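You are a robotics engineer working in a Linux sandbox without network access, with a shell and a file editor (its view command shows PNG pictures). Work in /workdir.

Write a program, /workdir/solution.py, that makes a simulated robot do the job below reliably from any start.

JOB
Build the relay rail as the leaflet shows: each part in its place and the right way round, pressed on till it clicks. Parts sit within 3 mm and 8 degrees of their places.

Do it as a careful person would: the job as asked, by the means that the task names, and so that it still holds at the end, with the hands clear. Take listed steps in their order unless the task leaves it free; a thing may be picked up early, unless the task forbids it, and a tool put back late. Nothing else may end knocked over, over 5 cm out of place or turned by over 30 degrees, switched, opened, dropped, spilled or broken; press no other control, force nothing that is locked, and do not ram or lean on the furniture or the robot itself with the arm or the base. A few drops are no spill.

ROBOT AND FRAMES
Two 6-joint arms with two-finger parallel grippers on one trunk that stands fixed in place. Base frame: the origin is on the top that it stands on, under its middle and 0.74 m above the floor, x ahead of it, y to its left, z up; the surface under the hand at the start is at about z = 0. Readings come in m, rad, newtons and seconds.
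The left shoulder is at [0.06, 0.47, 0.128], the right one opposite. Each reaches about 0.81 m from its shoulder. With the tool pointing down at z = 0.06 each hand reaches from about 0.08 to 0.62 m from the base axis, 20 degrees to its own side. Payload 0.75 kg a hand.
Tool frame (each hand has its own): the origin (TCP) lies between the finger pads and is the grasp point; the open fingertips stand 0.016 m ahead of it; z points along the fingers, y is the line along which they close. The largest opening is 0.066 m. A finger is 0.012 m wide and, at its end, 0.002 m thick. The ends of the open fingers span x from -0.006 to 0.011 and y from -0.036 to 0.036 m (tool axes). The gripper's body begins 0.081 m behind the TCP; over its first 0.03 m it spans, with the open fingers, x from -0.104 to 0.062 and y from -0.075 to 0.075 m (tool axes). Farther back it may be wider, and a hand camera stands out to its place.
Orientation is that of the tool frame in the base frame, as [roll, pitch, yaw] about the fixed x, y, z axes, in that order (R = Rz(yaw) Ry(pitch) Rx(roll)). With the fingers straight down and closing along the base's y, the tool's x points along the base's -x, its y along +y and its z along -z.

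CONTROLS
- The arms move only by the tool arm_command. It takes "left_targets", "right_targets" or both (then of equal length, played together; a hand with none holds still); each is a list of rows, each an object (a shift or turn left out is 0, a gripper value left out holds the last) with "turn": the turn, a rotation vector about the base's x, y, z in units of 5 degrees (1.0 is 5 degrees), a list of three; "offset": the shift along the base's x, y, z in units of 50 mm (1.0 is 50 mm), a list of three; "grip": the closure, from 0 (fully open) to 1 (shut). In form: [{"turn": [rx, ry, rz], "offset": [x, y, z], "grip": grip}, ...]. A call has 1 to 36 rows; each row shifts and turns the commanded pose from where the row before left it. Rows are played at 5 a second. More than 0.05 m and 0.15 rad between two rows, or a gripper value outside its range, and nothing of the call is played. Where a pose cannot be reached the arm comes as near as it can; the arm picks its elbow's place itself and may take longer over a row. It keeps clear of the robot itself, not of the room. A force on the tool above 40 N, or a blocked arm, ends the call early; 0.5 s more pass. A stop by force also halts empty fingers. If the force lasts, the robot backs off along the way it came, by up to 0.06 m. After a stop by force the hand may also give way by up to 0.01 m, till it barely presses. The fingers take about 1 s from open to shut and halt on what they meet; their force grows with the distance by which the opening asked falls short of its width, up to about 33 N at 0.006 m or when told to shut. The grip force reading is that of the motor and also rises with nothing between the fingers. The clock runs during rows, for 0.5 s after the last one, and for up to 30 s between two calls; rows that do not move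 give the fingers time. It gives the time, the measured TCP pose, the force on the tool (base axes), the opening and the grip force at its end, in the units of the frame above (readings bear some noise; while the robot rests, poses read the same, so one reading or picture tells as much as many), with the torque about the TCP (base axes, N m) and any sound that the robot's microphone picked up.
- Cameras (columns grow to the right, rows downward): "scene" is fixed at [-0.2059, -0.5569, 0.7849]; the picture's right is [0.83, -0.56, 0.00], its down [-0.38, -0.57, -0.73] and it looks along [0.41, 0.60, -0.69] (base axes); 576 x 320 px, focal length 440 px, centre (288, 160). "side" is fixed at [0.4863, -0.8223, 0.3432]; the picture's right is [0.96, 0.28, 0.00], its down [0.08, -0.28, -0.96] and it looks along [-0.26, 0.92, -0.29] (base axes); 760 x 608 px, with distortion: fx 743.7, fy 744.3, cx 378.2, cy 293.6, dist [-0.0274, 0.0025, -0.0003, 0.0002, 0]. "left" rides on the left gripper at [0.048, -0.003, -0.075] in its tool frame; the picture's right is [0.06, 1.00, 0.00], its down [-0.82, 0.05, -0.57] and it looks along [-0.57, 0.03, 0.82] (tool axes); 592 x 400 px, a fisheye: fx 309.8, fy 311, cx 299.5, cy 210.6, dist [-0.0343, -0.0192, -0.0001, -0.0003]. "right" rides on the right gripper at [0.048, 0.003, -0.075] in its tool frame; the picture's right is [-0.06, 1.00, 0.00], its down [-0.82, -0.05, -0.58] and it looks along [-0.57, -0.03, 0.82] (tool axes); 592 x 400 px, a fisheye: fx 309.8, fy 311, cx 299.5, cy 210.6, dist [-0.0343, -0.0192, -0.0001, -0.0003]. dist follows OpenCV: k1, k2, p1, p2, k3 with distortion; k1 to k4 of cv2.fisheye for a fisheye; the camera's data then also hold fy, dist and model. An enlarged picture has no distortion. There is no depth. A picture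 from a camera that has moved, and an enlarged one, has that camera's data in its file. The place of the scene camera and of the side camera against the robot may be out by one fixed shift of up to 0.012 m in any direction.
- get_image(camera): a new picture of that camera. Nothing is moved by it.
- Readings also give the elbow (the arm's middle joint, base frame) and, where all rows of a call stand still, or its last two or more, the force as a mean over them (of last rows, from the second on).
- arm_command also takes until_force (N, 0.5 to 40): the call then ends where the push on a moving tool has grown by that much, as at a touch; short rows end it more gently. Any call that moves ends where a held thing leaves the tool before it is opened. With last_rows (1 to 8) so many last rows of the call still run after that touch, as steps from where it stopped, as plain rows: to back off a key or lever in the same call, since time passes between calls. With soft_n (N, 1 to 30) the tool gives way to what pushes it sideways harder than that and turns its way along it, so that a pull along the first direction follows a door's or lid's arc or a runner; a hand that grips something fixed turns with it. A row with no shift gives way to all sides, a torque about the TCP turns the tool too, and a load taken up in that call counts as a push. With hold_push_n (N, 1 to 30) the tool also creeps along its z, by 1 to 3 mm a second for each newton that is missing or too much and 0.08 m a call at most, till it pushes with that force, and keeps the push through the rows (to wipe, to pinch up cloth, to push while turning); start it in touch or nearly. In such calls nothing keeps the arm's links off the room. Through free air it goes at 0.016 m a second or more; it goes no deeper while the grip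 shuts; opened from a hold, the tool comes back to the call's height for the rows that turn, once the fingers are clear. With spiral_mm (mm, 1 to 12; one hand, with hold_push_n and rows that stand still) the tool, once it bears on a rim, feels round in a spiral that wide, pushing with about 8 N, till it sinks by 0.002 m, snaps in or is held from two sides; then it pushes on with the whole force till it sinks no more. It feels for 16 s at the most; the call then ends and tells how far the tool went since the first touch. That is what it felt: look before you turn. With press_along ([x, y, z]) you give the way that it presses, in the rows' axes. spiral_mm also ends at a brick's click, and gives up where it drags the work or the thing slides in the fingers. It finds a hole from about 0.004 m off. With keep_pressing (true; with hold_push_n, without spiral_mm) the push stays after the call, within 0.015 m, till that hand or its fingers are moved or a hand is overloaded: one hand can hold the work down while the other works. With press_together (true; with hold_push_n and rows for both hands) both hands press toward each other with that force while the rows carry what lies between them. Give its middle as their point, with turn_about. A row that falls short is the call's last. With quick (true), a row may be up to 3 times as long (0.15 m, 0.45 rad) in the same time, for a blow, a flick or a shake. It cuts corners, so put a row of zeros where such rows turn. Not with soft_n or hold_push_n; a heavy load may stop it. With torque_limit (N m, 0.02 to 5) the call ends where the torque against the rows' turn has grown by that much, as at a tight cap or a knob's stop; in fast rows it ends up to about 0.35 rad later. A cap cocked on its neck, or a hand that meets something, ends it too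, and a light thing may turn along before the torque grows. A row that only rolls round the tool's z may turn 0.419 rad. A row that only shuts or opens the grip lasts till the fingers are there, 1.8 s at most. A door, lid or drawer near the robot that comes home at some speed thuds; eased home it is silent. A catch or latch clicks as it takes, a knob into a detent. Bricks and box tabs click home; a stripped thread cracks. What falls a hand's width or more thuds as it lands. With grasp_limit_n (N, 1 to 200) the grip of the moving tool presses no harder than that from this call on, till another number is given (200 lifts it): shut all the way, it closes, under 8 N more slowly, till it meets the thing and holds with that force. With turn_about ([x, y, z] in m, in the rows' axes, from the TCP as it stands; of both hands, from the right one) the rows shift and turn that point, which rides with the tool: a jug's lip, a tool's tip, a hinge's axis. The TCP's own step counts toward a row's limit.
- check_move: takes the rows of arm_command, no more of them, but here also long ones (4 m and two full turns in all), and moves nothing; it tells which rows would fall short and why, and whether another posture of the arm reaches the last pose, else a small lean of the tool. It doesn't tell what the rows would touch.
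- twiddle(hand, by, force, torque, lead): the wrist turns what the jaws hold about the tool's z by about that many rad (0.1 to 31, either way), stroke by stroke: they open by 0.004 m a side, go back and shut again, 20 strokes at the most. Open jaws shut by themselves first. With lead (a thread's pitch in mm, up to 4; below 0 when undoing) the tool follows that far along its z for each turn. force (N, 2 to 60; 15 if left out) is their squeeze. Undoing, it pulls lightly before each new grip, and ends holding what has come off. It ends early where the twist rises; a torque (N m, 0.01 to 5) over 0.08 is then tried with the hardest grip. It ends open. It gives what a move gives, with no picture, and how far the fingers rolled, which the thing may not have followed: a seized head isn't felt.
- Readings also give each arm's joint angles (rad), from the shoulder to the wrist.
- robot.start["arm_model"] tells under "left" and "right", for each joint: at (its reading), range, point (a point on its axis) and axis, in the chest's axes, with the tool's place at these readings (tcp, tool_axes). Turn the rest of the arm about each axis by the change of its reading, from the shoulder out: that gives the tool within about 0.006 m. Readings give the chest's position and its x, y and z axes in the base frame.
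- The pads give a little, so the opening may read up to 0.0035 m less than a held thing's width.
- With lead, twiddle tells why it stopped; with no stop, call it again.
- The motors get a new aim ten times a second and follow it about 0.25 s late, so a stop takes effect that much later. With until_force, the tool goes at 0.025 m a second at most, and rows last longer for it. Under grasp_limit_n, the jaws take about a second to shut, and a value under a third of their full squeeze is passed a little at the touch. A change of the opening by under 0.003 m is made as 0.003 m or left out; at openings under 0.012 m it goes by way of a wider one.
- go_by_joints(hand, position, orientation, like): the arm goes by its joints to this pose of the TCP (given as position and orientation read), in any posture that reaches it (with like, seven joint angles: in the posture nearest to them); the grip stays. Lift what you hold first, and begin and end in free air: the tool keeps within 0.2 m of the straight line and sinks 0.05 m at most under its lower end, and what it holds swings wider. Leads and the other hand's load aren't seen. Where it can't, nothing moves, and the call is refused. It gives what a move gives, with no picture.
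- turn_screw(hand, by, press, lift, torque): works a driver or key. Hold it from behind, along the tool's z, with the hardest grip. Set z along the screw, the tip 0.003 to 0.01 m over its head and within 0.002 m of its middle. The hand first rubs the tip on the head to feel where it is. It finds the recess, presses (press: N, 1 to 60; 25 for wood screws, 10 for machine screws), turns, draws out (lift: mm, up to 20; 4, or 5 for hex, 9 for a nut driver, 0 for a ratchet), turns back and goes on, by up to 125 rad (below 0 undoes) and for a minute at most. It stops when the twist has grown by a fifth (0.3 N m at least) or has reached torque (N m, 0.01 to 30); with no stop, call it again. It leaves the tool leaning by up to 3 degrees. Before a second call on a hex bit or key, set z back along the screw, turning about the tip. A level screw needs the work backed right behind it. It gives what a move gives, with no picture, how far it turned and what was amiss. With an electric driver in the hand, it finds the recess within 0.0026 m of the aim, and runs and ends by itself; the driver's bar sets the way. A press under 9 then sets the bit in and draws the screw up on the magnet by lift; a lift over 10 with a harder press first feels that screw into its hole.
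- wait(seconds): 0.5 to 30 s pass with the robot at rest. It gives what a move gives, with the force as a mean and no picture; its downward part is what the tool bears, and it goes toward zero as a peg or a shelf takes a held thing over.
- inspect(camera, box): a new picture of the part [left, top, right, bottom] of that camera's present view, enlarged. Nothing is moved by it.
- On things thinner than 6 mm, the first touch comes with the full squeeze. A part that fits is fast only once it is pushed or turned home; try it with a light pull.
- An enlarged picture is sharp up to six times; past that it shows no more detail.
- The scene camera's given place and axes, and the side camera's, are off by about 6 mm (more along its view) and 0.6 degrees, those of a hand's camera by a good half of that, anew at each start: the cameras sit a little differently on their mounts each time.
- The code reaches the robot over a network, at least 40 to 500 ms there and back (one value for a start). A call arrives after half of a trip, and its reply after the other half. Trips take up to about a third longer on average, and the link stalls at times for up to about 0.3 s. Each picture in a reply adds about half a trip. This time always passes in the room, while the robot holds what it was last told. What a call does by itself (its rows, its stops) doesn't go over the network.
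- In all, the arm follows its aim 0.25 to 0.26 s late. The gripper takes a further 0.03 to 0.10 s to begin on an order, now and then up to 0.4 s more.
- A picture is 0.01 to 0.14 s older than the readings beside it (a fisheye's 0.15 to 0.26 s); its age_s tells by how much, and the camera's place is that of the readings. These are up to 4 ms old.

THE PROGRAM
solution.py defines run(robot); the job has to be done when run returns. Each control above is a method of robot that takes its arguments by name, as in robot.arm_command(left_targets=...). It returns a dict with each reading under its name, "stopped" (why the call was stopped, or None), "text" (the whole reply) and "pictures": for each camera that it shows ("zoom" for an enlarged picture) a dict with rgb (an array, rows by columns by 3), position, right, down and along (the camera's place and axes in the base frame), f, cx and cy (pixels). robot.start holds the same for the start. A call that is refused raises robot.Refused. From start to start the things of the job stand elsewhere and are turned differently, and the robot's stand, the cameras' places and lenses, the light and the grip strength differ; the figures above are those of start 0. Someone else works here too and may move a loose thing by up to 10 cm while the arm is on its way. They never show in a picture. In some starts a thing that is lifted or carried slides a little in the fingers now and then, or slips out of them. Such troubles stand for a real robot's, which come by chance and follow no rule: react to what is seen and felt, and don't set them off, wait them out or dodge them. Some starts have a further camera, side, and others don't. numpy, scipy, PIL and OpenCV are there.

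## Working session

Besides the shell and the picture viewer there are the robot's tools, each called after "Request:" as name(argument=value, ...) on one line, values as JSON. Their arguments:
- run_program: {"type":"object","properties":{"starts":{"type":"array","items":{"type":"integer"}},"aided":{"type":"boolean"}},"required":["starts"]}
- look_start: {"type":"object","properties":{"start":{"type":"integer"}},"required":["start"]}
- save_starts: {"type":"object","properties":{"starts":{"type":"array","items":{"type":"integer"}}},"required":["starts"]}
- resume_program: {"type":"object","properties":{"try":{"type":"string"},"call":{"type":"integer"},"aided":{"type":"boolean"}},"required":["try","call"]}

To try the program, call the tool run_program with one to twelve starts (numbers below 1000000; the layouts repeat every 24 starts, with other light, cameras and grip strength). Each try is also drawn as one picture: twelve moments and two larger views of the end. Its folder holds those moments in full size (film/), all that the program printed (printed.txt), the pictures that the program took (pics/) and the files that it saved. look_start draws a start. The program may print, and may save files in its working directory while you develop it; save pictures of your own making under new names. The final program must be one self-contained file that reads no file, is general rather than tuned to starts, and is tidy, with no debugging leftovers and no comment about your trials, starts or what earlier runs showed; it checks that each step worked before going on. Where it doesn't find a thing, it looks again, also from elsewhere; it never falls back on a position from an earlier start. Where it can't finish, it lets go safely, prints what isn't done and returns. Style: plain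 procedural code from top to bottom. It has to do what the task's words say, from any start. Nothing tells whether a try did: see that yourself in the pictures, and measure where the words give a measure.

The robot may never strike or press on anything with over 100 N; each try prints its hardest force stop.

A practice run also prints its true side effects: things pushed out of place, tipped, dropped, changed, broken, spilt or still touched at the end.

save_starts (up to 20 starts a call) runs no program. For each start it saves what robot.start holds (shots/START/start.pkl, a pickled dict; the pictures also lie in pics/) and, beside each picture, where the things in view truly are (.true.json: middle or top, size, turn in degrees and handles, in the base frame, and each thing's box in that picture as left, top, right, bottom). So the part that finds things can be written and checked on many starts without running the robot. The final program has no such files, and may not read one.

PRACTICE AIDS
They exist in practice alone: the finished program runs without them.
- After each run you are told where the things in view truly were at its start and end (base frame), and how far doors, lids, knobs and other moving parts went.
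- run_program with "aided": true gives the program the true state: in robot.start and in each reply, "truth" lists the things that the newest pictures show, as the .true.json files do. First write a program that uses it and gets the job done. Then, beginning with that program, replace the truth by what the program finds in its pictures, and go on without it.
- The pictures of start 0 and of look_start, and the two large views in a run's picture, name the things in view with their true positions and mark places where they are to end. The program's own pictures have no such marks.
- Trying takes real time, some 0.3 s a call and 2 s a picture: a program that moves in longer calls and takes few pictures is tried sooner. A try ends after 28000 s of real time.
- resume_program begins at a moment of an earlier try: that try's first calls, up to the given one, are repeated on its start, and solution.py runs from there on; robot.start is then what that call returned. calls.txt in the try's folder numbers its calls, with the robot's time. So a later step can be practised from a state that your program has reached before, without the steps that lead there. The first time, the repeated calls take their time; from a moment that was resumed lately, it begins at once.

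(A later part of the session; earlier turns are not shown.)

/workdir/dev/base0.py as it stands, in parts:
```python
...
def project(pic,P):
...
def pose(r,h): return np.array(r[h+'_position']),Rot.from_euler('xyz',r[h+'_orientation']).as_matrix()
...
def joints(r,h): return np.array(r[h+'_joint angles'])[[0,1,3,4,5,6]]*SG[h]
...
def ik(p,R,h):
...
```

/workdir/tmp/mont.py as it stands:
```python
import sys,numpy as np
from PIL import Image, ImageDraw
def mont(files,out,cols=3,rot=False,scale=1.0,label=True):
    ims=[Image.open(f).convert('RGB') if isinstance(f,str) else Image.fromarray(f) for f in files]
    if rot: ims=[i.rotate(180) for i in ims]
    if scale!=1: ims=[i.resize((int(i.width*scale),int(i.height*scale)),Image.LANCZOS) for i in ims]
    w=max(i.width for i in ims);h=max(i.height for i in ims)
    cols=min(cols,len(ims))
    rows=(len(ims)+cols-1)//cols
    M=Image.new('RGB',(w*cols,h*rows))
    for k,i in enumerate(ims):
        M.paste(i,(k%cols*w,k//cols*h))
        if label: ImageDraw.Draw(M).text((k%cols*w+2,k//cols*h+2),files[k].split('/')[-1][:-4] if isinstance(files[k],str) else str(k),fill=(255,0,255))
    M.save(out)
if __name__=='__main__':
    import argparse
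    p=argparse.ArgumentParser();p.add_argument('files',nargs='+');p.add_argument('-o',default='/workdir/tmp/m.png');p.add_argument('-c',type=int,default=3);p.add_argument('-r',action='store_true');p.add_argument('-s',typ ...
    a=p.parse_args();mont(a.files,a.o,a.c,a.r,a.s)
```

```bash
cd /workdir; grep -E "left_elbow|left_joint|stopped|leant" runs/008_start4/printed.txt; cat runs/008_start7/printed.txt | head -5; python3 - <<'E'
import pickle,sys,numpy as np,cv2
sys.path.insert(0,'tmp');sys.path.insert(0,'dev')
from base0 import *
np.set_printoptions(precision=1,suppress=True,linewidth=160,floatmode='fixed')
p,tiles,log,shots=pickle.load(open('runs/008_start7/cal.pkl','rb'))
n=0
for h,tag,(P,R),r in log:
    if h!='left' : continue
    n+=1
    if n>62: break
    pm,Rm=pose(r,h);qc=ik(P,R,h);q=ik(pm,Rm,h)
    print(tag,P*1000,(pm-P)*1000,(q-qc)*1000,np.array(r[h+'_ft_force']))
print((q-joints(r,h))*1000)
E
```

```text
left_joint angles: [1.093, -0.379, 0.0, 2.25, -0.096, 0.735, -0.946]
left_elbow: [0.035, 0.5189, 0.4291]
the left upper arm leant on something, up to 45 N
stopped in row 11 (left hand): the arm was blocked (upper arm on something outside); the commanded pose is now the measured one
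left_joint angles: [1.318, -0.386, 0.0, 2.227, -0.494, 0.773, -1.785]
left_elbow: [0.0459, 0.526, 0.428]
the left upper arm leant on something, up to 39 N
stopped in row 8 (left hand): the arm was blocked (upper arm on something outside); the commanded pose is now the measured one
left_joint angles: [0.766, 0.82, 0.0, 0.265, 0.463, 2.105, -1.262]
left_elbow: [0.247, 0.2901, 0.289]
 [280.0 500.0 300.0] [ 0.8 -0.4  2.2] [  7.4  12.7 -17.3 -11.2  18.2   2.9] [ 0.9 -0.7 -5.6]
first [270.0  60.0 130.0] [-1.2  3.5  3.0] [ -7.3   1.9 -12.8  19.7  34.7  -7.2] [-4.9  9.4 -2.2]
step0 [271.0  60.0 130.0] [-1.7  2.8  3.1] [ -9.8   2.6 -14.2  21.5  34.5  -9.9] [-6.0 10.7 -2.6]
step0 [272.0  60.0 130.0] [-2.3  2.9  2.6] [-10.1   2.2 -12.0  19.7  33.5  -7.9] [-5.7  9.9 -1.5]
step0 [273.0  60.0 130.0] [-1.6  1.8  2.5] [-10.2   4.9 -15.9  20.7  32.0  -8.2] [-6.0 10.1 -2.5]
step0 [274.0  60.0 130.0] [-1.2  2.2  2.9] [ -9.0   4.1 -15.9  20.7  32.8  -8.9] [-5.7 10.4 -2.5]
step0 [275.0  60.0 130.0] [-2.2  2.2  2.9] [-10.9   2.5 -13.4  20.7  31.9 -10.9] [-5.6  9.7 -2.2]
step0 [276.0  60.0 130.0] [-1.6  2.2  2.5] [ -9.8   3.6 -13.9  20.8  31.1  -7.7] [-6.1 11.2 -3.5]
step0 [275.0  60.0 130.0] [-0.4  1.8  2.5] [ -7.9   6.8 -18.9  20.8  33.0  -5.8] [-4.8 10.7 -2.6]
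step0 [274.0  60.0 130.0] [0.7 1.8 2.5] [ -5.8   8.6 -21.7  20.8  34.0  -3.7] [-3.3  7.0 -1.2]
step0 [273.0  60.0 130.0] [1.6 1.8 2.5] [ -4.0  10.0 -23.9  20.8  34.8  -2.0] [-0.1  1.5  0.4]
step0 [272.0  60.0 130.0] [2.1 1.6 2.3] [ -3.2  11.6 -25.7  20.7  35.1  -3.2] [ 1.8 -2.3  1.6]
step0 [271.0  60.0 130.0] [2.5 1.1 2.5] [ -2.9  13.7 -29.7  20.7  37.0  -2.9] [ 1.4 -2.6  1.3]
step0 [270.0  60.0 130.0] [2.2 1.4 1.4] [ -2.8  14.8 -27.7  19.8  36.6  -2.7] [ 2.6 -5.7  2.3]
step0 [269.0  60.0 130.0] [1.9 1.8 0.4] [ -3.2  15.9 -25.9  20.2  36.9  -3.2] [ 4.1 -7.6  3.1]
step0 [268.0  60.0 130.0] [2.3 1.5 0.0] [ -3.1  19.0 -29.3  21.1  39.1  -3.2] [ 4.5 -7.3  1.8]
step1 [268.0  61.0 130.0] [ 1.6  0.9 -1.3] [ -5.1  20.5 -27.3  21.0  35.5  -5.3] [ 5.0 -8.9  1.9]
step1 [268.0  62.0 130.0] [ 1.1  1.3 -3.1] [ -5.1  24.0 -26.5  19.7  37.5  -5.2] [  6.5 -11.4   0.9]
step1 [268.0  63.0 130.0] [ 0.7  1.1 -4.6] [ -6.7  26.9 -25.8  21.1  36.6  -7.1] [  6.3 -12.3  -0.2]
step1 [268.0  64.0 130.0] [ 0.7  0.2 -4.7] [ -7.6  29.7 -29.8  21.1  37.8  -8.0] [  6.3 -12.8   0.8]
step1 [268.0  65.0 130.0] [ 0.2  0.1 -5.2] [ -8.3  29.8 -28.2  20.2  36.5  -8.6] [  6.9 -13.3   0.9]
step1 [268.0  66.0 130.0] [-0.4  0.3 -5.7] [ -9.3  28.6 -24.5  20.2  34.0  -9.7] [  6.4 -13.9   0.6]
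step1 [268.0  65.0 130.0] [-0.4  1.3 -5.5] [ -8.3  25.4 -20.3  20.2  33.0  -8.7] [ 3.7 -5.4 -2.3]
step1 [268.0  64.0 130.0] [-0.4  2.3 -5.5] [ -7.3  22.3 -15.5  20.2  31.3  -7.7] [ 3.2 -4.7 -1.8]
step1 [268.0  63.0 130.0] [-0.3  3.3 -5.4] [ -6.1  19.4 -11.3  20.2  30.0  -6.5] [-1.2  1.7 -3.9]
step1 [268.0  62.0 130.0] [ 0.3  3.2 -3.9] [ -5.6  16.8 -12.4  21.6  29.7  -6.1] [-1.2  3.9 -3.1]
step1 [268.0  61.0 130.0] [ 0.6  3.4 -2.5] [ -4.2  13.9 -12.7  20.2  30.3  -4.4] [-2.1  4.1 -3.7]
step1 [268.0  60.0 130.0] [ 1.0  3.6 -1.2] [ -3.6  11.1 -12.9  21.1  30.5  -3.9] [-3.2  6.6 -3.8]
step1 [268.0  59.0 130.0] [0.8 3.5 0.9] [ -4.2   7.3 -14.1  21.4  32.0  -4.5] [-3.8  8.0 -2.7]
step1 [268.0  58.0 130.0] [0.7 3.5 1.8] [ -4.4   5.1 -13.7  21.4  31.6  -4.6] [-5.5  8.9 -2.9]
step2 [268.0  58.0 131.0] [1.2 2.8 1.9] [ -3.7   6.7 -16.7  20.5  31.1  -3.7] [-4.7 10.3 -2.9]
step2 [268.0  58.0 132.0] [0.9 3.1 1.9] [ -4.4   6.6 -16.5  21.4  32.8  -4.4] [-5.3 10.2 -3.4]
step2 [268.0  58.0 133.0] [0.7 3.3 0.9] [ -4.0   7.6 -14.5  20.0  31.7  -3.8] [-4.1  9.6 -3.5]
step2 [268.0  58.0 134.0] [1.2 2.6 1.6] [ -4.3   8.9 -19.0  21.4  33.1  -4.2] [-4.0 10.8 -2.7]
step2 [268.0  58.0 135.0] [1.1 2.9 0.8] [ -3.8  10.2 -18.3  20.5  33.7  -3.5] [-3.4  9.5 -4.5]
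step2 [268.0  58.0 136.0] [0.9 3.1 0.4] [ -4.0   9.5 -15.8  20.5  32.0  -3.7] [-3.3  8.7 -3.4]
step2 [268.0  58.0 135.0] [0.9 3.1 1.4] [ -4.0   8.9 -18.3  20.5  35.0  -3.7] [-2.7  6.7 -1.7]
step2 [268.0  58.0 134.0] [0.9 3.1 2.4] [ -4.0   8.3 -20.7  20.5  38.1  -3.7] [-1.8  3.3 -0.1]
step2 [268.0  58.0 133.0] [1.1 2.7 3.4] [ -4.4   7.4 -22.7  21.4  38.3  -3.2] [-0.3  2.4  1.3]
step2 [268.0  58.0 132.0] [1.2 2.1 4.3] [ -4.4   7.6 -26.1  20.5  39.7  -3.1] [-0.2  2.2  1.8]
step2 [268.0  58.0 131.0] [1.4 1.8 5.4] [ -4.3   5.0 -25.9  20.5  37.6  -4.1] [0.4 0.2 3.2]
step2 [268.0  58.0 130.0] [1.8 1.0 6.2] [ -4.9   6.4 -30.7  21.8  39.3  -4.8] [0.7 0.0 3.7]
step2 [268.0  58.0 129.0] [1.5 1.4 6.2] [ -5.1   4.6 -27.9  21.8  38.3  -5.1] [ 0.9 -1.3  4.1]
step2 [268.0  58.0 128.0] [1.6 1.6 5.7] [ -4.7   4.3 -25.8  21.8  36.4  -4.8] [ 0.9 -1.4  3.8]
zero [268.0  58.0 128.0] [1.6 1.6 5.7] [ -4.7   4.3 -25.8  21.8  36.4  -4.8] [ 1.0 -1.5  3.3]
zero [268.0  58.0 128.0] [1.6 1.6 5.7] [ -4.7   4.3 -25.8  21.8  36.4  -4.8] [ 1.5 -1.8  3.8]
zero [268.0  58.0 128.0] [1.6 1.6 5.7] [ -4.7   4.3 -25.8  21.8  36.4  -4.8] [1.2 0.0 3.6]
cal [258.0 101.5 196.1] [ 0.6 -1.5 -2.0] [ -9.3  13.1 -12.6  19.9  10.1 -18.6] [  5.9 -10.5   1.7]
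wait [258.0 101.5 196.1] [ 0.4 -1.6 -1.9] [ -9.6  12.9 -12.7  19.3  10.2 -20.9] [ 5.0 -9.6  1.3]
cal [266.8  83.3 160.7] [-0.7  0.7  3.1] [  5.9   9.0 -26.9  -9.1  46.3   8.2] [-4.8  5.1 -1.7]
wait [266.8  83.3 160.7] [-1.1  0.7  2.3] [  5.2   9.5 -24.9  -9.4  44.8   8.3] [-4.3  7.0 -3.0]
cal [252.4 197.3 215.5] [ 2.3 -3.6  2.4] [  0.4  15.3 -20.2  -6.1   9.1  10.1] [ 5.6 -5.6  1.0]
wait [252.4 197.3 215.5] [ 1.5 -2.9  1.5] [  1.5  13.5 -15.7  -8.2   9.5   8.8] [ 6.1 -6.5  2.9]
cal [311.7 121.9 172.0] [ 1.1 -0.6  1.4] [ -3.6  22.2 -40.8  18.9  46.0 -28.8] [-6.9  5.8 -1.8]
wait [311.7 121.9 172.0] [ 1.2 -0.7  1.4] [ -4.0  23.2 -42.5  20.1  47.3 -26.7] [-6.8  6.7 -2.0]
cal [293.7  13.4 170.9] [ 0.7 -0.7  0.4] [  3.4  30.7 -52.9  -5.9  55.9  -3.5] [-6.8 10.3 -3.3]
wait [293.7  13.4 170.9] [ 1.2 -0.8  0.6] [  3.0  32.8 -57.4  -3.1  59.0  -6.3] [-7.5 13.0 -4.3]
cal [318.6 119.6 215.2] [ 3.4 -4.9 -4.4] [ -5.5  26.0 -23.6   5.3   2.5 -15.1] [10.0 -9.3  1.9]
wait [318.6 119.6 215.2] [ 3.2 -4.7 -4.6] [ -4.9  26.1 -22.6   4.0   3.3 -14.8] [10.2 -9.2  2.1]
cal [288.6  68.7 145.3] [ 1.9 -1.9  0.9] [  2.8  31.5 -54.5  11.2  64.0 -21.4] [ 4.3 -5.2  2.7]
wait [288.6  68.7 145.3] [ 2.4 -1.8 -0.3] [  3.0  31.3 -50.0  11.4  56.8 -20.8] [ 5.5 -6.0  1.9]
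cal [155.4 133.6 199.2] [ 0.4 -4.6  2.1] [  3.7  33.9 -49.9 -25.6  45.0  25.9] [ 0.8 -8.7  1.5]
[ 0.2  0.5 -3.1 -5.3  2.1 -1.0]
```

```bash
cd /workdir; cat > tmp/rect.py <<'E'
import pickle,sys,numpy as np,cv2
sys.path.insert(0,'tmp');sys.path.insert(0,'dev')
from base0 import *
from PIL import Image
p,tiles,log,shots=pickle.load(open('runs/008_start4/cal.pkl','rb'))
def rect(c,yaw,z,w,h,S):
    a,b=np.meshgrid((np.arange(w*S)-w*S/2)/S/1000,-(np.arange(h*S)-h*S/2)/S/1000)
    e2=np.array([np.cos(yaw),np.sin(yaw),0]);e1=np.array([np.sin(yaw),-np.cos(yaw),0])
    P=np.r_[c,z]+a[...,None]*e1+b[...,None]*e2
    M=np.zeros((*a.shape,3),np.uint8);best=np.full(a.shape,1e9)
    for t in tiles:
        uv=project(t,P.reshape(-1,3)).reshape(*a.shape,2).astype(np.float32);H,W=t['rgb'].shape[:2]
        dd=np.maximum(abs(uv[...,0]/W-.5),abs(uv[...,1]/H-.5));m=(dd<best)&(dd<.5)
        M[m]=cv2.remap(t['rgb'],uv[...,0],uv[...,1],cv2.INTER_CUBIC)[m];best[m]=dd[m]
    return M
if __name__=='__main__':
    Image.fromarray(rect([.32,.0],np.radians(-0),.008,400,240,5)).save('tmp/m.png')
E
python3 tmp/rect.py
```

```text
(no output)
```

View /workdir/tmp/m.png

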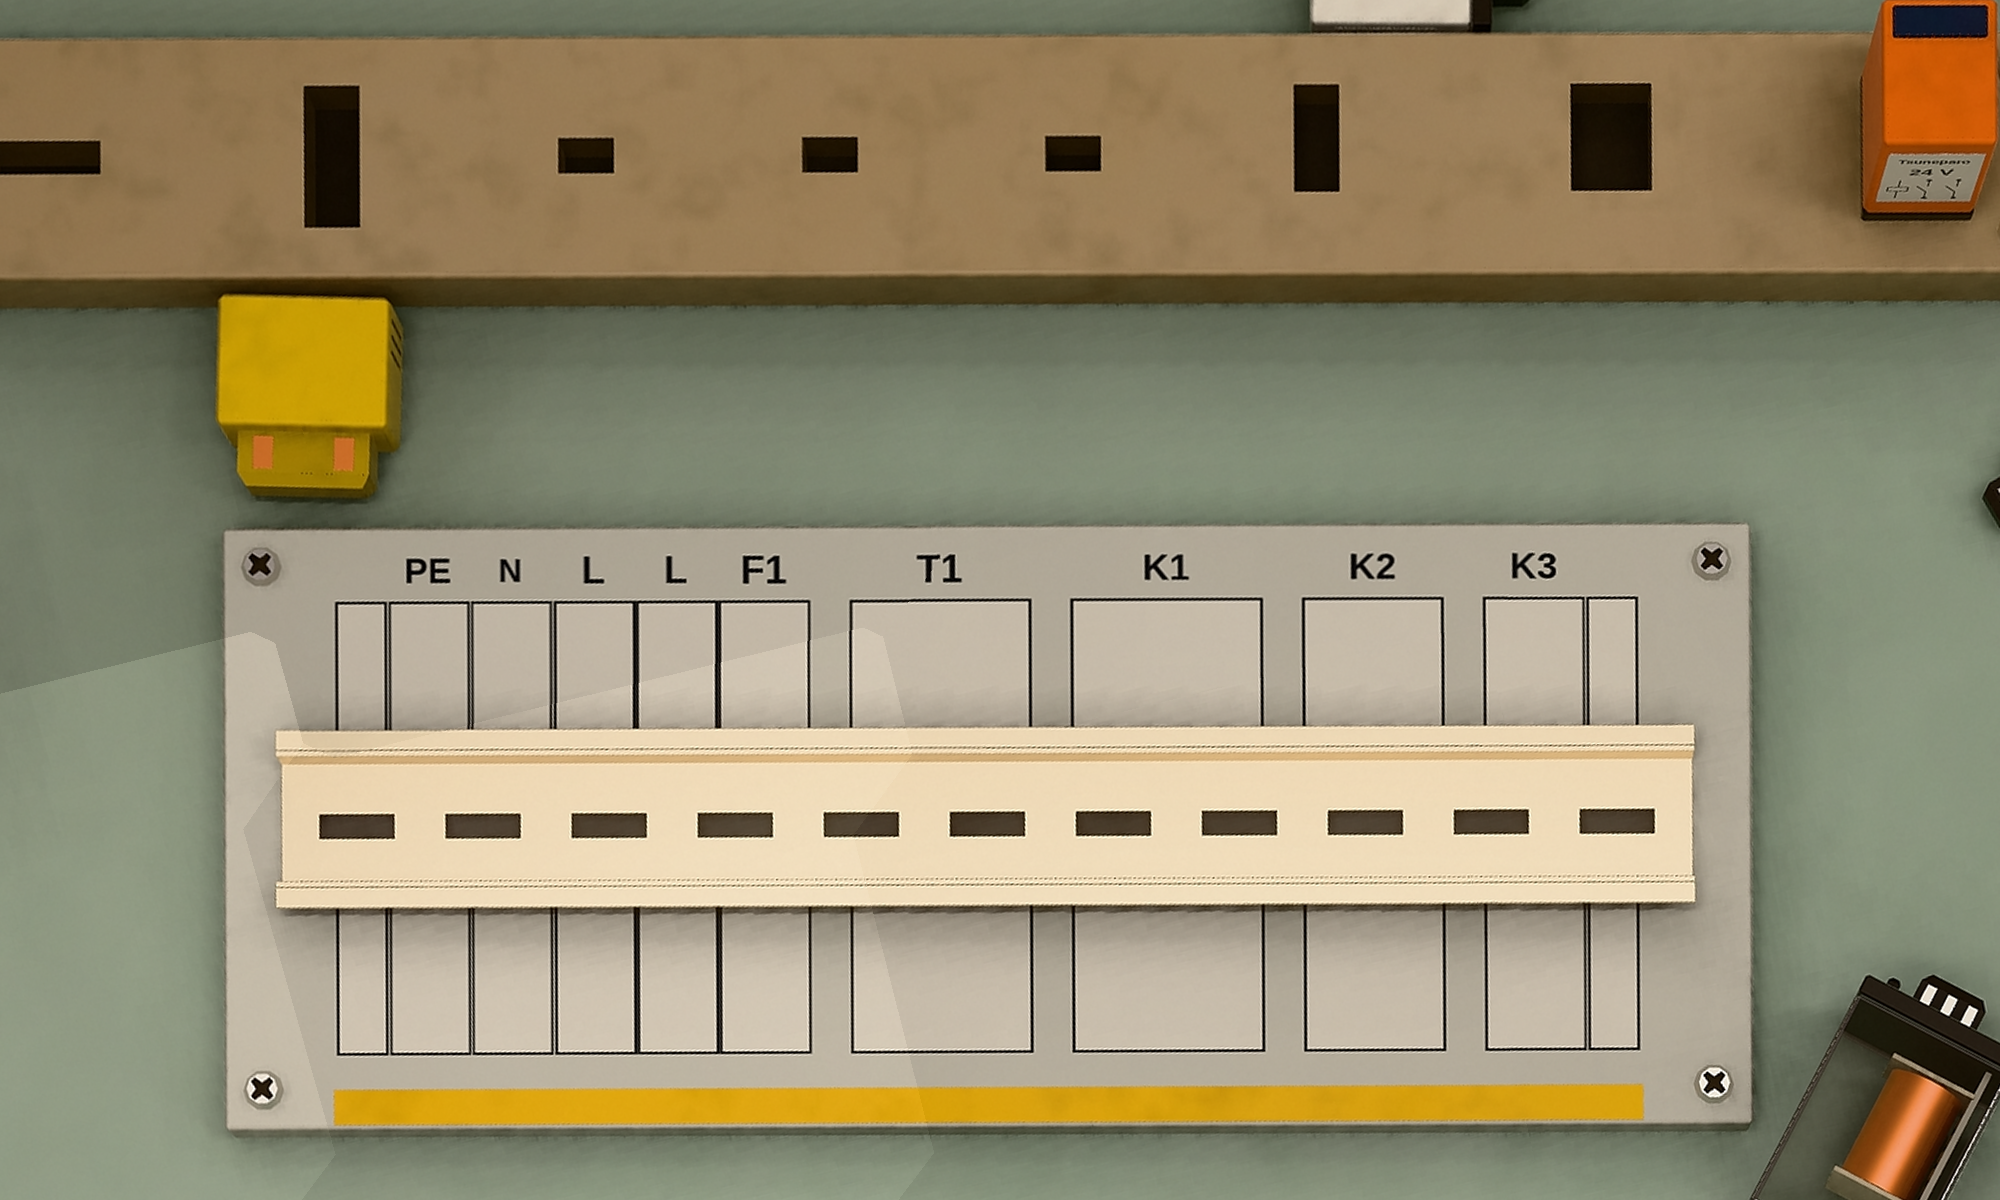

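```bash
cd /workdir
mkdir -p src; cat > src/a_geometry.py <<'E'
"""Builds the relay rail: finds each part with the hand cameras, stands it up, and presses it into its place.

Lengths are in mm, angles in rad, and poses are 4 x 4 matrices. A part's own frame has x along the rail,
y toward the back of the plate and z up.
"""
import itertools

import cv2
import numpy as np
from scipy.optimize import least_squares
from scipy.spatial import ConvexHull

cv2.setNumThreads(1)
DEG = np.pi / 180


# ---------------------------------------------------------------- geometry

def unit(v):
    return v / (np.linalg.norm(v, axis=-1, keepdims=True) + 1e-12)


def dot(a, b):
    return np.einsum("...i,...i->...", a, b)


def cross(a, b):
    return a[..., [1, 2, 0]] * b[..., [2, 0, 1]] - a[..., [2, 0, 1]] * b[..., [1, 2, 0]]


def shift(x, y, z):
    pose = np.eye(4)
    pose[:3, 3] = x, y, z
    return pose


def turn(x, y, z):
    pose = np.eye(4)
    pose[:3, :3] = cv2.Rodrigues(np.array([x, y, z], float))[0]
    return pose


def rotation_vector(rotation):
    axis = np.array([rotation[2, 1] - rotation[1, 2], rotation[0, 2] - rotation[2, 0], rotation[1, 0] - rotation[0, 1]])
    sine, cosine = np.linalg.norm(axis) / 2, (np.trace(rotation) - 1) / 2
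    if cosine < -0.999:
        return cv2.Rodrigues(np.ascontiguousarray(rotation))[0].ravel()
    return unit(axis) * np.arctan2(sine, cosine)


def inverse(pose):
    return np.linalg.inv(pose)


def carry(pose, points):
    return np.asarray(points, float) @ pose[:3, :3].T + pose[:3, 3]


def nudged(pose, step):
    """The pose shifted by step[:3] and turned about its own origin by step[3:], both in the outer axes."""
    out = turn(*step[3:]) @ pose
    out[:3, 3] = pose[:3, 3] + step[:3]
    return out


def difference(pose, base):
    """The step that takes base to pose."""
    return np.r_[pose[:3, 3] - base[:3, 3], rotation_vector(pose[:3, :3] @ base[:3, :3].T)]


def apart(pose, base):
    step = difference(pose, base)
    return np.linalg.norm(step[:3]), np.linalg.norm(step[3:])


def span(size):
    return (-size / 2, size / 2) if np.isscalar(size) else size


def box(x, y, z):
    """Corners of a box; each side is a width about zero or a pair of limits."""
    return np.array(list(itertools.product(span(x), span(y), span(z))), float)


def planes_of(corners):
    planes = ConvexHull(corners).equations
    return planes[np.unique(np.round(planes, 4) + 0.0, axis=0, return_index=True)[1]]


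def stack_planes(groups):
    """Convex solids as one array [solid, plane, 4]; short lists are filled up with repeats."""
    most = max(len(group) for group in groups)
    return np.array([group[np.arange(most) % len(group)] for group in groups])


def outside_by(solids, points):
    """How far each point lies outside each convex solid, by the solid's planes."""
    count, most = solids.shape[:2]
    flat = solids.reshape(-1, 4)
    return (flat[:, :3] @ points.T + flat[:, 3:]).reshape(count, most, -1).max(1).T


def hidden(solids, points, eye, slack=0.25):
    """Which points have one of the convex solids between them and the eye."""
    count, most = solids.shape[:2]
    flat = solids.reshape(-1, 4)
    here = (flat[:, :3] @ points.T + flat[:, 3:] + slack).astype(np.float32)
    there = (flat[:, :3] @ eye + flat[:, 3] + slack).astype(np.float32)[:, None]
    fall = here - there + np.float32(1e-6)
    share = here / fall
    enter = np.where(fall > 0, share, 0).reshape(count, most, -1).max(1)
    leave = np.where(fall < 0, share, 1).reshape(count, most, -1).min(1)
    return (np.maximum(enter, 0) < np.minimum(leave, 1)).any(0)
E
python3 - <<'E'
import pickle,sys,numpy as np,cv2
sys.path.insert(0,'tmp');sys.path.insert(0,'dev')
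from base0 import *
from mont import mont
np.set_printoptions(precision=1,suppress=True,linewidth=160,floatmode='fixed')
ims=[]
for st in (4,7):
    p,tiles,log,shots=pickle.load(open(f'runs/008_start{st}/cal.pkl','rb'))
    print(set(s[3]['rgb'].shape for s in shots))
    for hh in ('left','right'):
        D=np.array([ik(*pose(r,h),h)-joints(r,h) for h,tag,c,r in log if h==hh and ik(*pose(r,h),h) is not None])*1000
        print(hh,D.mean(0),D.std(0))
        D=[]
        for h,r,pic,z in shots:
            if h==hh:
                P,R=pose(r,h);D.append(np.r_[R.T@(z['position']-P),R.T@z['along'],R.T@z['right']]*1000)
        print(np.mean(D,0),np.std(D,0))
    ims+=[s[3]['rgb'] for s in shots[::10]]
mont(ims,'tmp/m.png',6,scale=.5)
E
```

```text
{(592, 592, 3)}
left [ 0.2  0.2 -0.3  0.2  0.2 -0.6] [0.7 1.1 1.5 1.0 1.3 1.2]
[  47.5   -2.2  -73.9 -573.9   34.1  818.2   59.4  998.2   -0.0] [0.2 0.2 0.2 0.7 0.9 0.5 0.5 0.0 0.8]
right [ 0.1  0.0 -0.4 -0.2  0.2  1.0] [0.7 0.9 1.3 1.0 1.5 1.2]
[  48.1    3.9  -75.9 -573.9  -34.7  818.2  -60.3  998.2    0.0] [0.1 0.1 0.1 0.8 0.8 0.5 0.8 0.1 1.0]
{(592, 592, 3)}
left [ 0.0  0.1 -0.4 -0.2  0.6 -1.0] [0.8 1.3 2.5 1.0 1.8 1.0]
[  47.6   -2.2  -73.9 -574.0   34.3  818.2   60.1  998.2    0.4] [0.1 0.2 0.1 1.0 1.4 0.7 0.7 0.1 1.5]
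right [ 0.2 -0.1 -0.1 -0.3 -0.1  0.9] [0.7 0.9 1.5 1.3 1.4 1.2]
[  48.1    4.0  -75.9 -573.9  -34.4  818.2  -59.6  998.2    0.2] [0.2 0.2 0.2 1.0 1.5 0.7 0.7 0.1 1.6]
```

View /workdir/tmp/m.png

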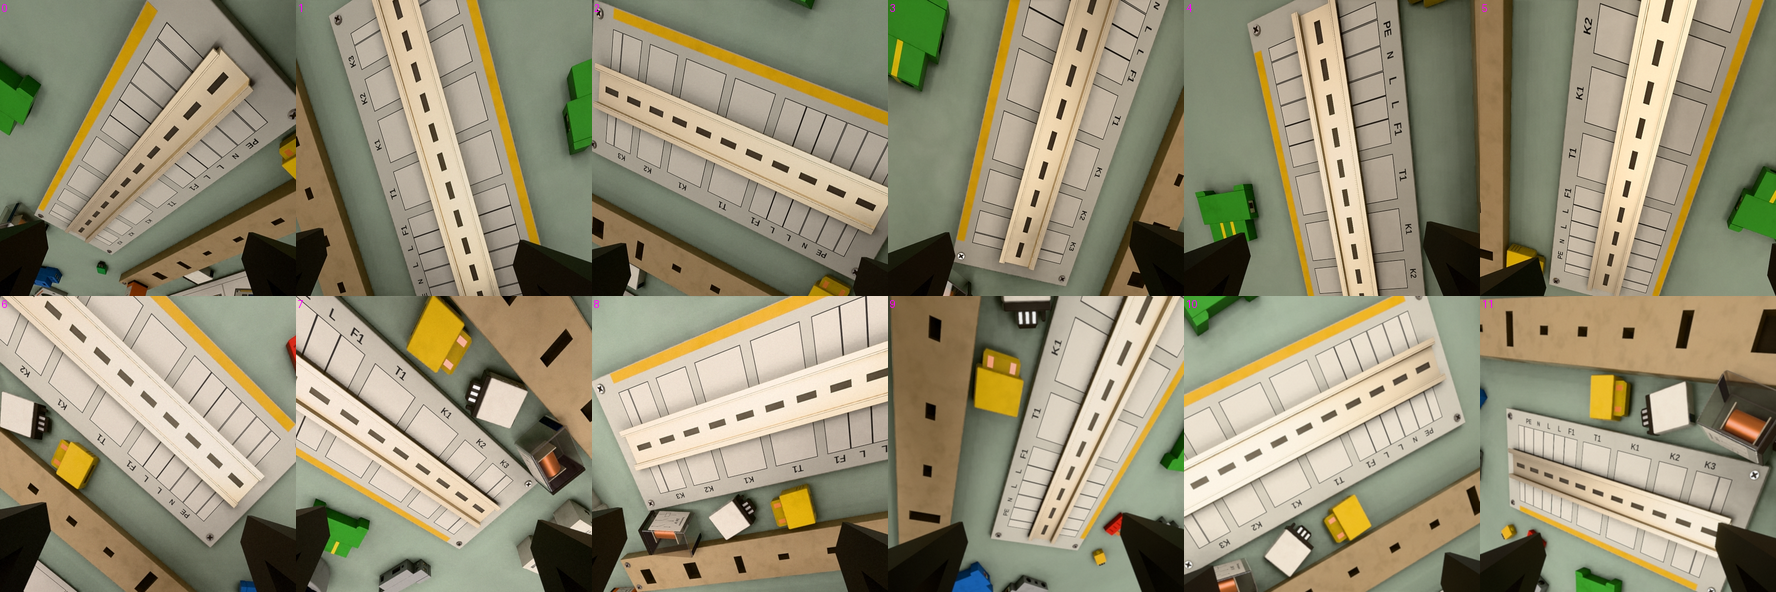

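```bash
cd /workdir; python3 - <<'E'
import pickle,sys,numpy as np,cv2
sys.path.insert(0,'tmp');sys.path.insert(0,'dev')
from mont import mont
np.set_printoptions(precision=2,suppress=True,linewidth=160,floatmode='fixed')
def tab(rgb):
    a=cv2.resize(rgb,None,fx=.25,fy=.25,interpolation=cv2.INTER_AREA).reshape(-1,3).astype(float)+1
    l=np.log(a);g=l[:,1]-.6*l[:,0]-.4*l[:,2]
    m=(g>.05)&(g<.25)&(a[:,1]>70)&(abs(l[:,0]-l[:,2])<.3)
    c=np.median(a[m],0);return c,m.mean()
for st in (4,7):
    p,tiles,log,shots=pickle.load(open(f'runs/008_start{st}/cal.pkl','rb'))
    for s in shots[::8]:
        c,m=tab(s[3]['rgb']);c2,m2=tab(s[2]['rgb']);print(st,s[0],c,c/c[1],round(m,2),'mean %.0f'%s[3]['rgb'].mean(),c2/c2[1],c2[1],'mean %.0f'%s[2]['rgb'].mean())
ims=[]
for st in range(24):
    s=pickle.load(open(f'shots/{st}/start.pkl','rb'))['pictures']
    c,m=tab(s['left']['rgb']);c2,m=tab(s['right']['rgb'])
    print(st,c/c[1],c[1],c2/c2[1],c2[1],'%.0f %.0f'%(s['left']['rgb'].mean(),s['right']['rgb'].mean()),s['left']['f'],s['left']['cx'])
    ims.append(s['left']['rgb'])
mont(ims,'tmp/m.png',6,scale=.5)
E
```

```text
4 left [121.00 131.00 112.00] [0.92 1.00 0.85] 0.35 mean 115 [0.93 1.00 0.86] 149.0 mean 98
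4 left [120.00 130.00 110.00] [0.92 1.00 0.85] 0.26 mean 121 [0.93 1.00 0.86] 153.0 mean 106
4 left [113.00 121.00 103.00] [0.93 1.00 0.85] 0.31 mean 119 [0.94 1.00 0.87] 159.0 mean 93
4 left [115.00 123.00 105.00] [0.93 1.00 0.85] 0.32 mean 123 [0.93 1.00 0.87] 169.0 mean 103
4 right [124.00 130.00 109.00] [0.95 1.00 0.84] 0.43 mean 133 [0.95 1.00 0.85] 172.0 mean 104
4 right [125.00 132.00 111.00] [0.95 1.00 0.84] 0.4 mean 121 [0.95 1.00 0.85] 173.0 mean 109
4 right [131.00 139.00 116.00] [0.94 1.00 0.83] 0.3 mean 127 [0.95 1.00 0.84] 158.0 mean 107
4 right [123.00 131.00 108.00] [0.94 1.00 0.82] 0.4 mean 123 [0.95 1.00 0.84] 176.0 mean 112
7 left [127.00 134.00 115.00] [0.95 1.00 0.86] 0.26 mean 149 [0.95 1.00 0.86] 151.0 mean 116
7 left [148.00 157.00 137.00] [0.94 1.00 0.87] 0.22 mean 121 [0.95 1.00 0.88] 173.0 mean 101
7 left [141.00 150.00 130.00] [0.94 1.00 0.87] 0.27 mean 147 [0.94 1.00 0.87] 143.0 mean 107
7 left [137.00 145.00 126.00] [0.94 1.00 0.87] 0.29 mean 139 [0.95 1.00 0.87] 158.0 mean 94
7 right [135.00 146.00 125.00] [0.92 1.00 0.86] 0.27 mean 143 [0.93 1.00 0.86] 139.0 mean 97
7 right [146.00 157.00 135.00] [0.93 1.00 0.86] 0.29 mean 166 [0.92 1.00 0.86] 156.0 mean 117
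7 right [139.00 150.00 129.00] [0.93 1.00 0.86] 0.27 mean 147 [0.93 1.00 0.85] 150.0 mean 98
7 right [138.00 148.00 127.00] [0.93 1.00 0.86] 0.27 mean 154 [0.92 1.00 0.86] 155.0 mean 110
0 [0.94 1.00 0.85] 157.0 [0.92 1.00 0.85] 157.0 123 110 309.8 299.5
1 [0.93 1.00 0.85] 149.0 [0.94 1.00 0.83] 149.0 112 109 309.8 299.5
2 [0.92 1.00 0.83] 112.0 [0.91 1.00 0.83] 127.0 89 89 309.8 299.5
3 [0.89 1.00 0.93] 166.0 [0.91 1.00 0.90] 159.0 122 116 309.8 299.5
4 [0.94 1.00 0.85] 121.0 [0.95 1.00 0.85] 155.0 98 109 309.8 299.5
5 [0.93 1.00 0.89] 169.0 [0.95 1.00 0.89] 204.0 117 130 309.8 299.5
6 [0.89 1.00 0.87] 115.0 [0.92 1.00 0.86] 137.0 84 95 309.8 299.5
7 [0.94 1.00 0.86] 120.0 [0.92 1.00 0.86] 142.0 98 101 309.8 299.5
8 [0.95 1.00 0.85] 143.0 [0.95 1.00 0.84] 166.0 104 107 309.8 299.5
9 [0.98 1.00 0.80] 170.0 [0.97 1.00 0.82] 175.0 128 110 309.8 299.5
10 [0.94 1.00 0.81] 123.0 [0.90 1.00 0.84] 135.0 96 95 309.8 299.5
11 [0.93 1.00 0.85] 139.0 [0.94 1.00 0.86] 156.0 102 108 309.8 299.5
12 [0.90 1.00 0.82] 123.0 [0.91 1.00 0.84] 152.0 90 111 309.8 299.5
13 [0.97 1.00 0.80] 100.0 [0.96 1.00 0.80] 142.0 76 96 309.8 299.5
14 [0.97 1.00 0.84] 135.0 [0.96 1.00 0.84] 134.0 105 97 309.8 299.5
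15 [0.85 1.00 0.91] 159.0 [0.92 1.00 0.85] 157.0 113 113 309.8 299.5
16 [0.94 1.00 0.84] 164.0 [0.95 1.00 0.84] 168.0 131 122 309.8 299.5
17 [0.98 1.00 0.83] 122.0 [0.96 1.00 0.80] 137.0 99 94 309.8 299.5
18 [0.92 1.00 0.83] 132.0 [0.97 1.00 0.81] 147.0 97 112 309.8 299.5
19 [0.93 1.00 0.85] 143.0 [0.95 1.00 0.83] 141.0 104 86 309.8 299.5
20 [0.93 1.00 0.83] 141.0 [0.92 1.00 0.84] 173.0 99 122 309.8 299.5
21 [0.93 1.00 0.89] 149.0 [0.92 1.00 0.91] 157.0 111 102 309.8 299.5
22 [0.90 1.00 0.86] 165.0 [0.95 1.00 0.85] 171.0 125 121 309.8 299.5
23 [0.95 1.00 0.84] 80.0 [0.96 1.00 0.84] 135.0 62 99 309.8 299.5
```

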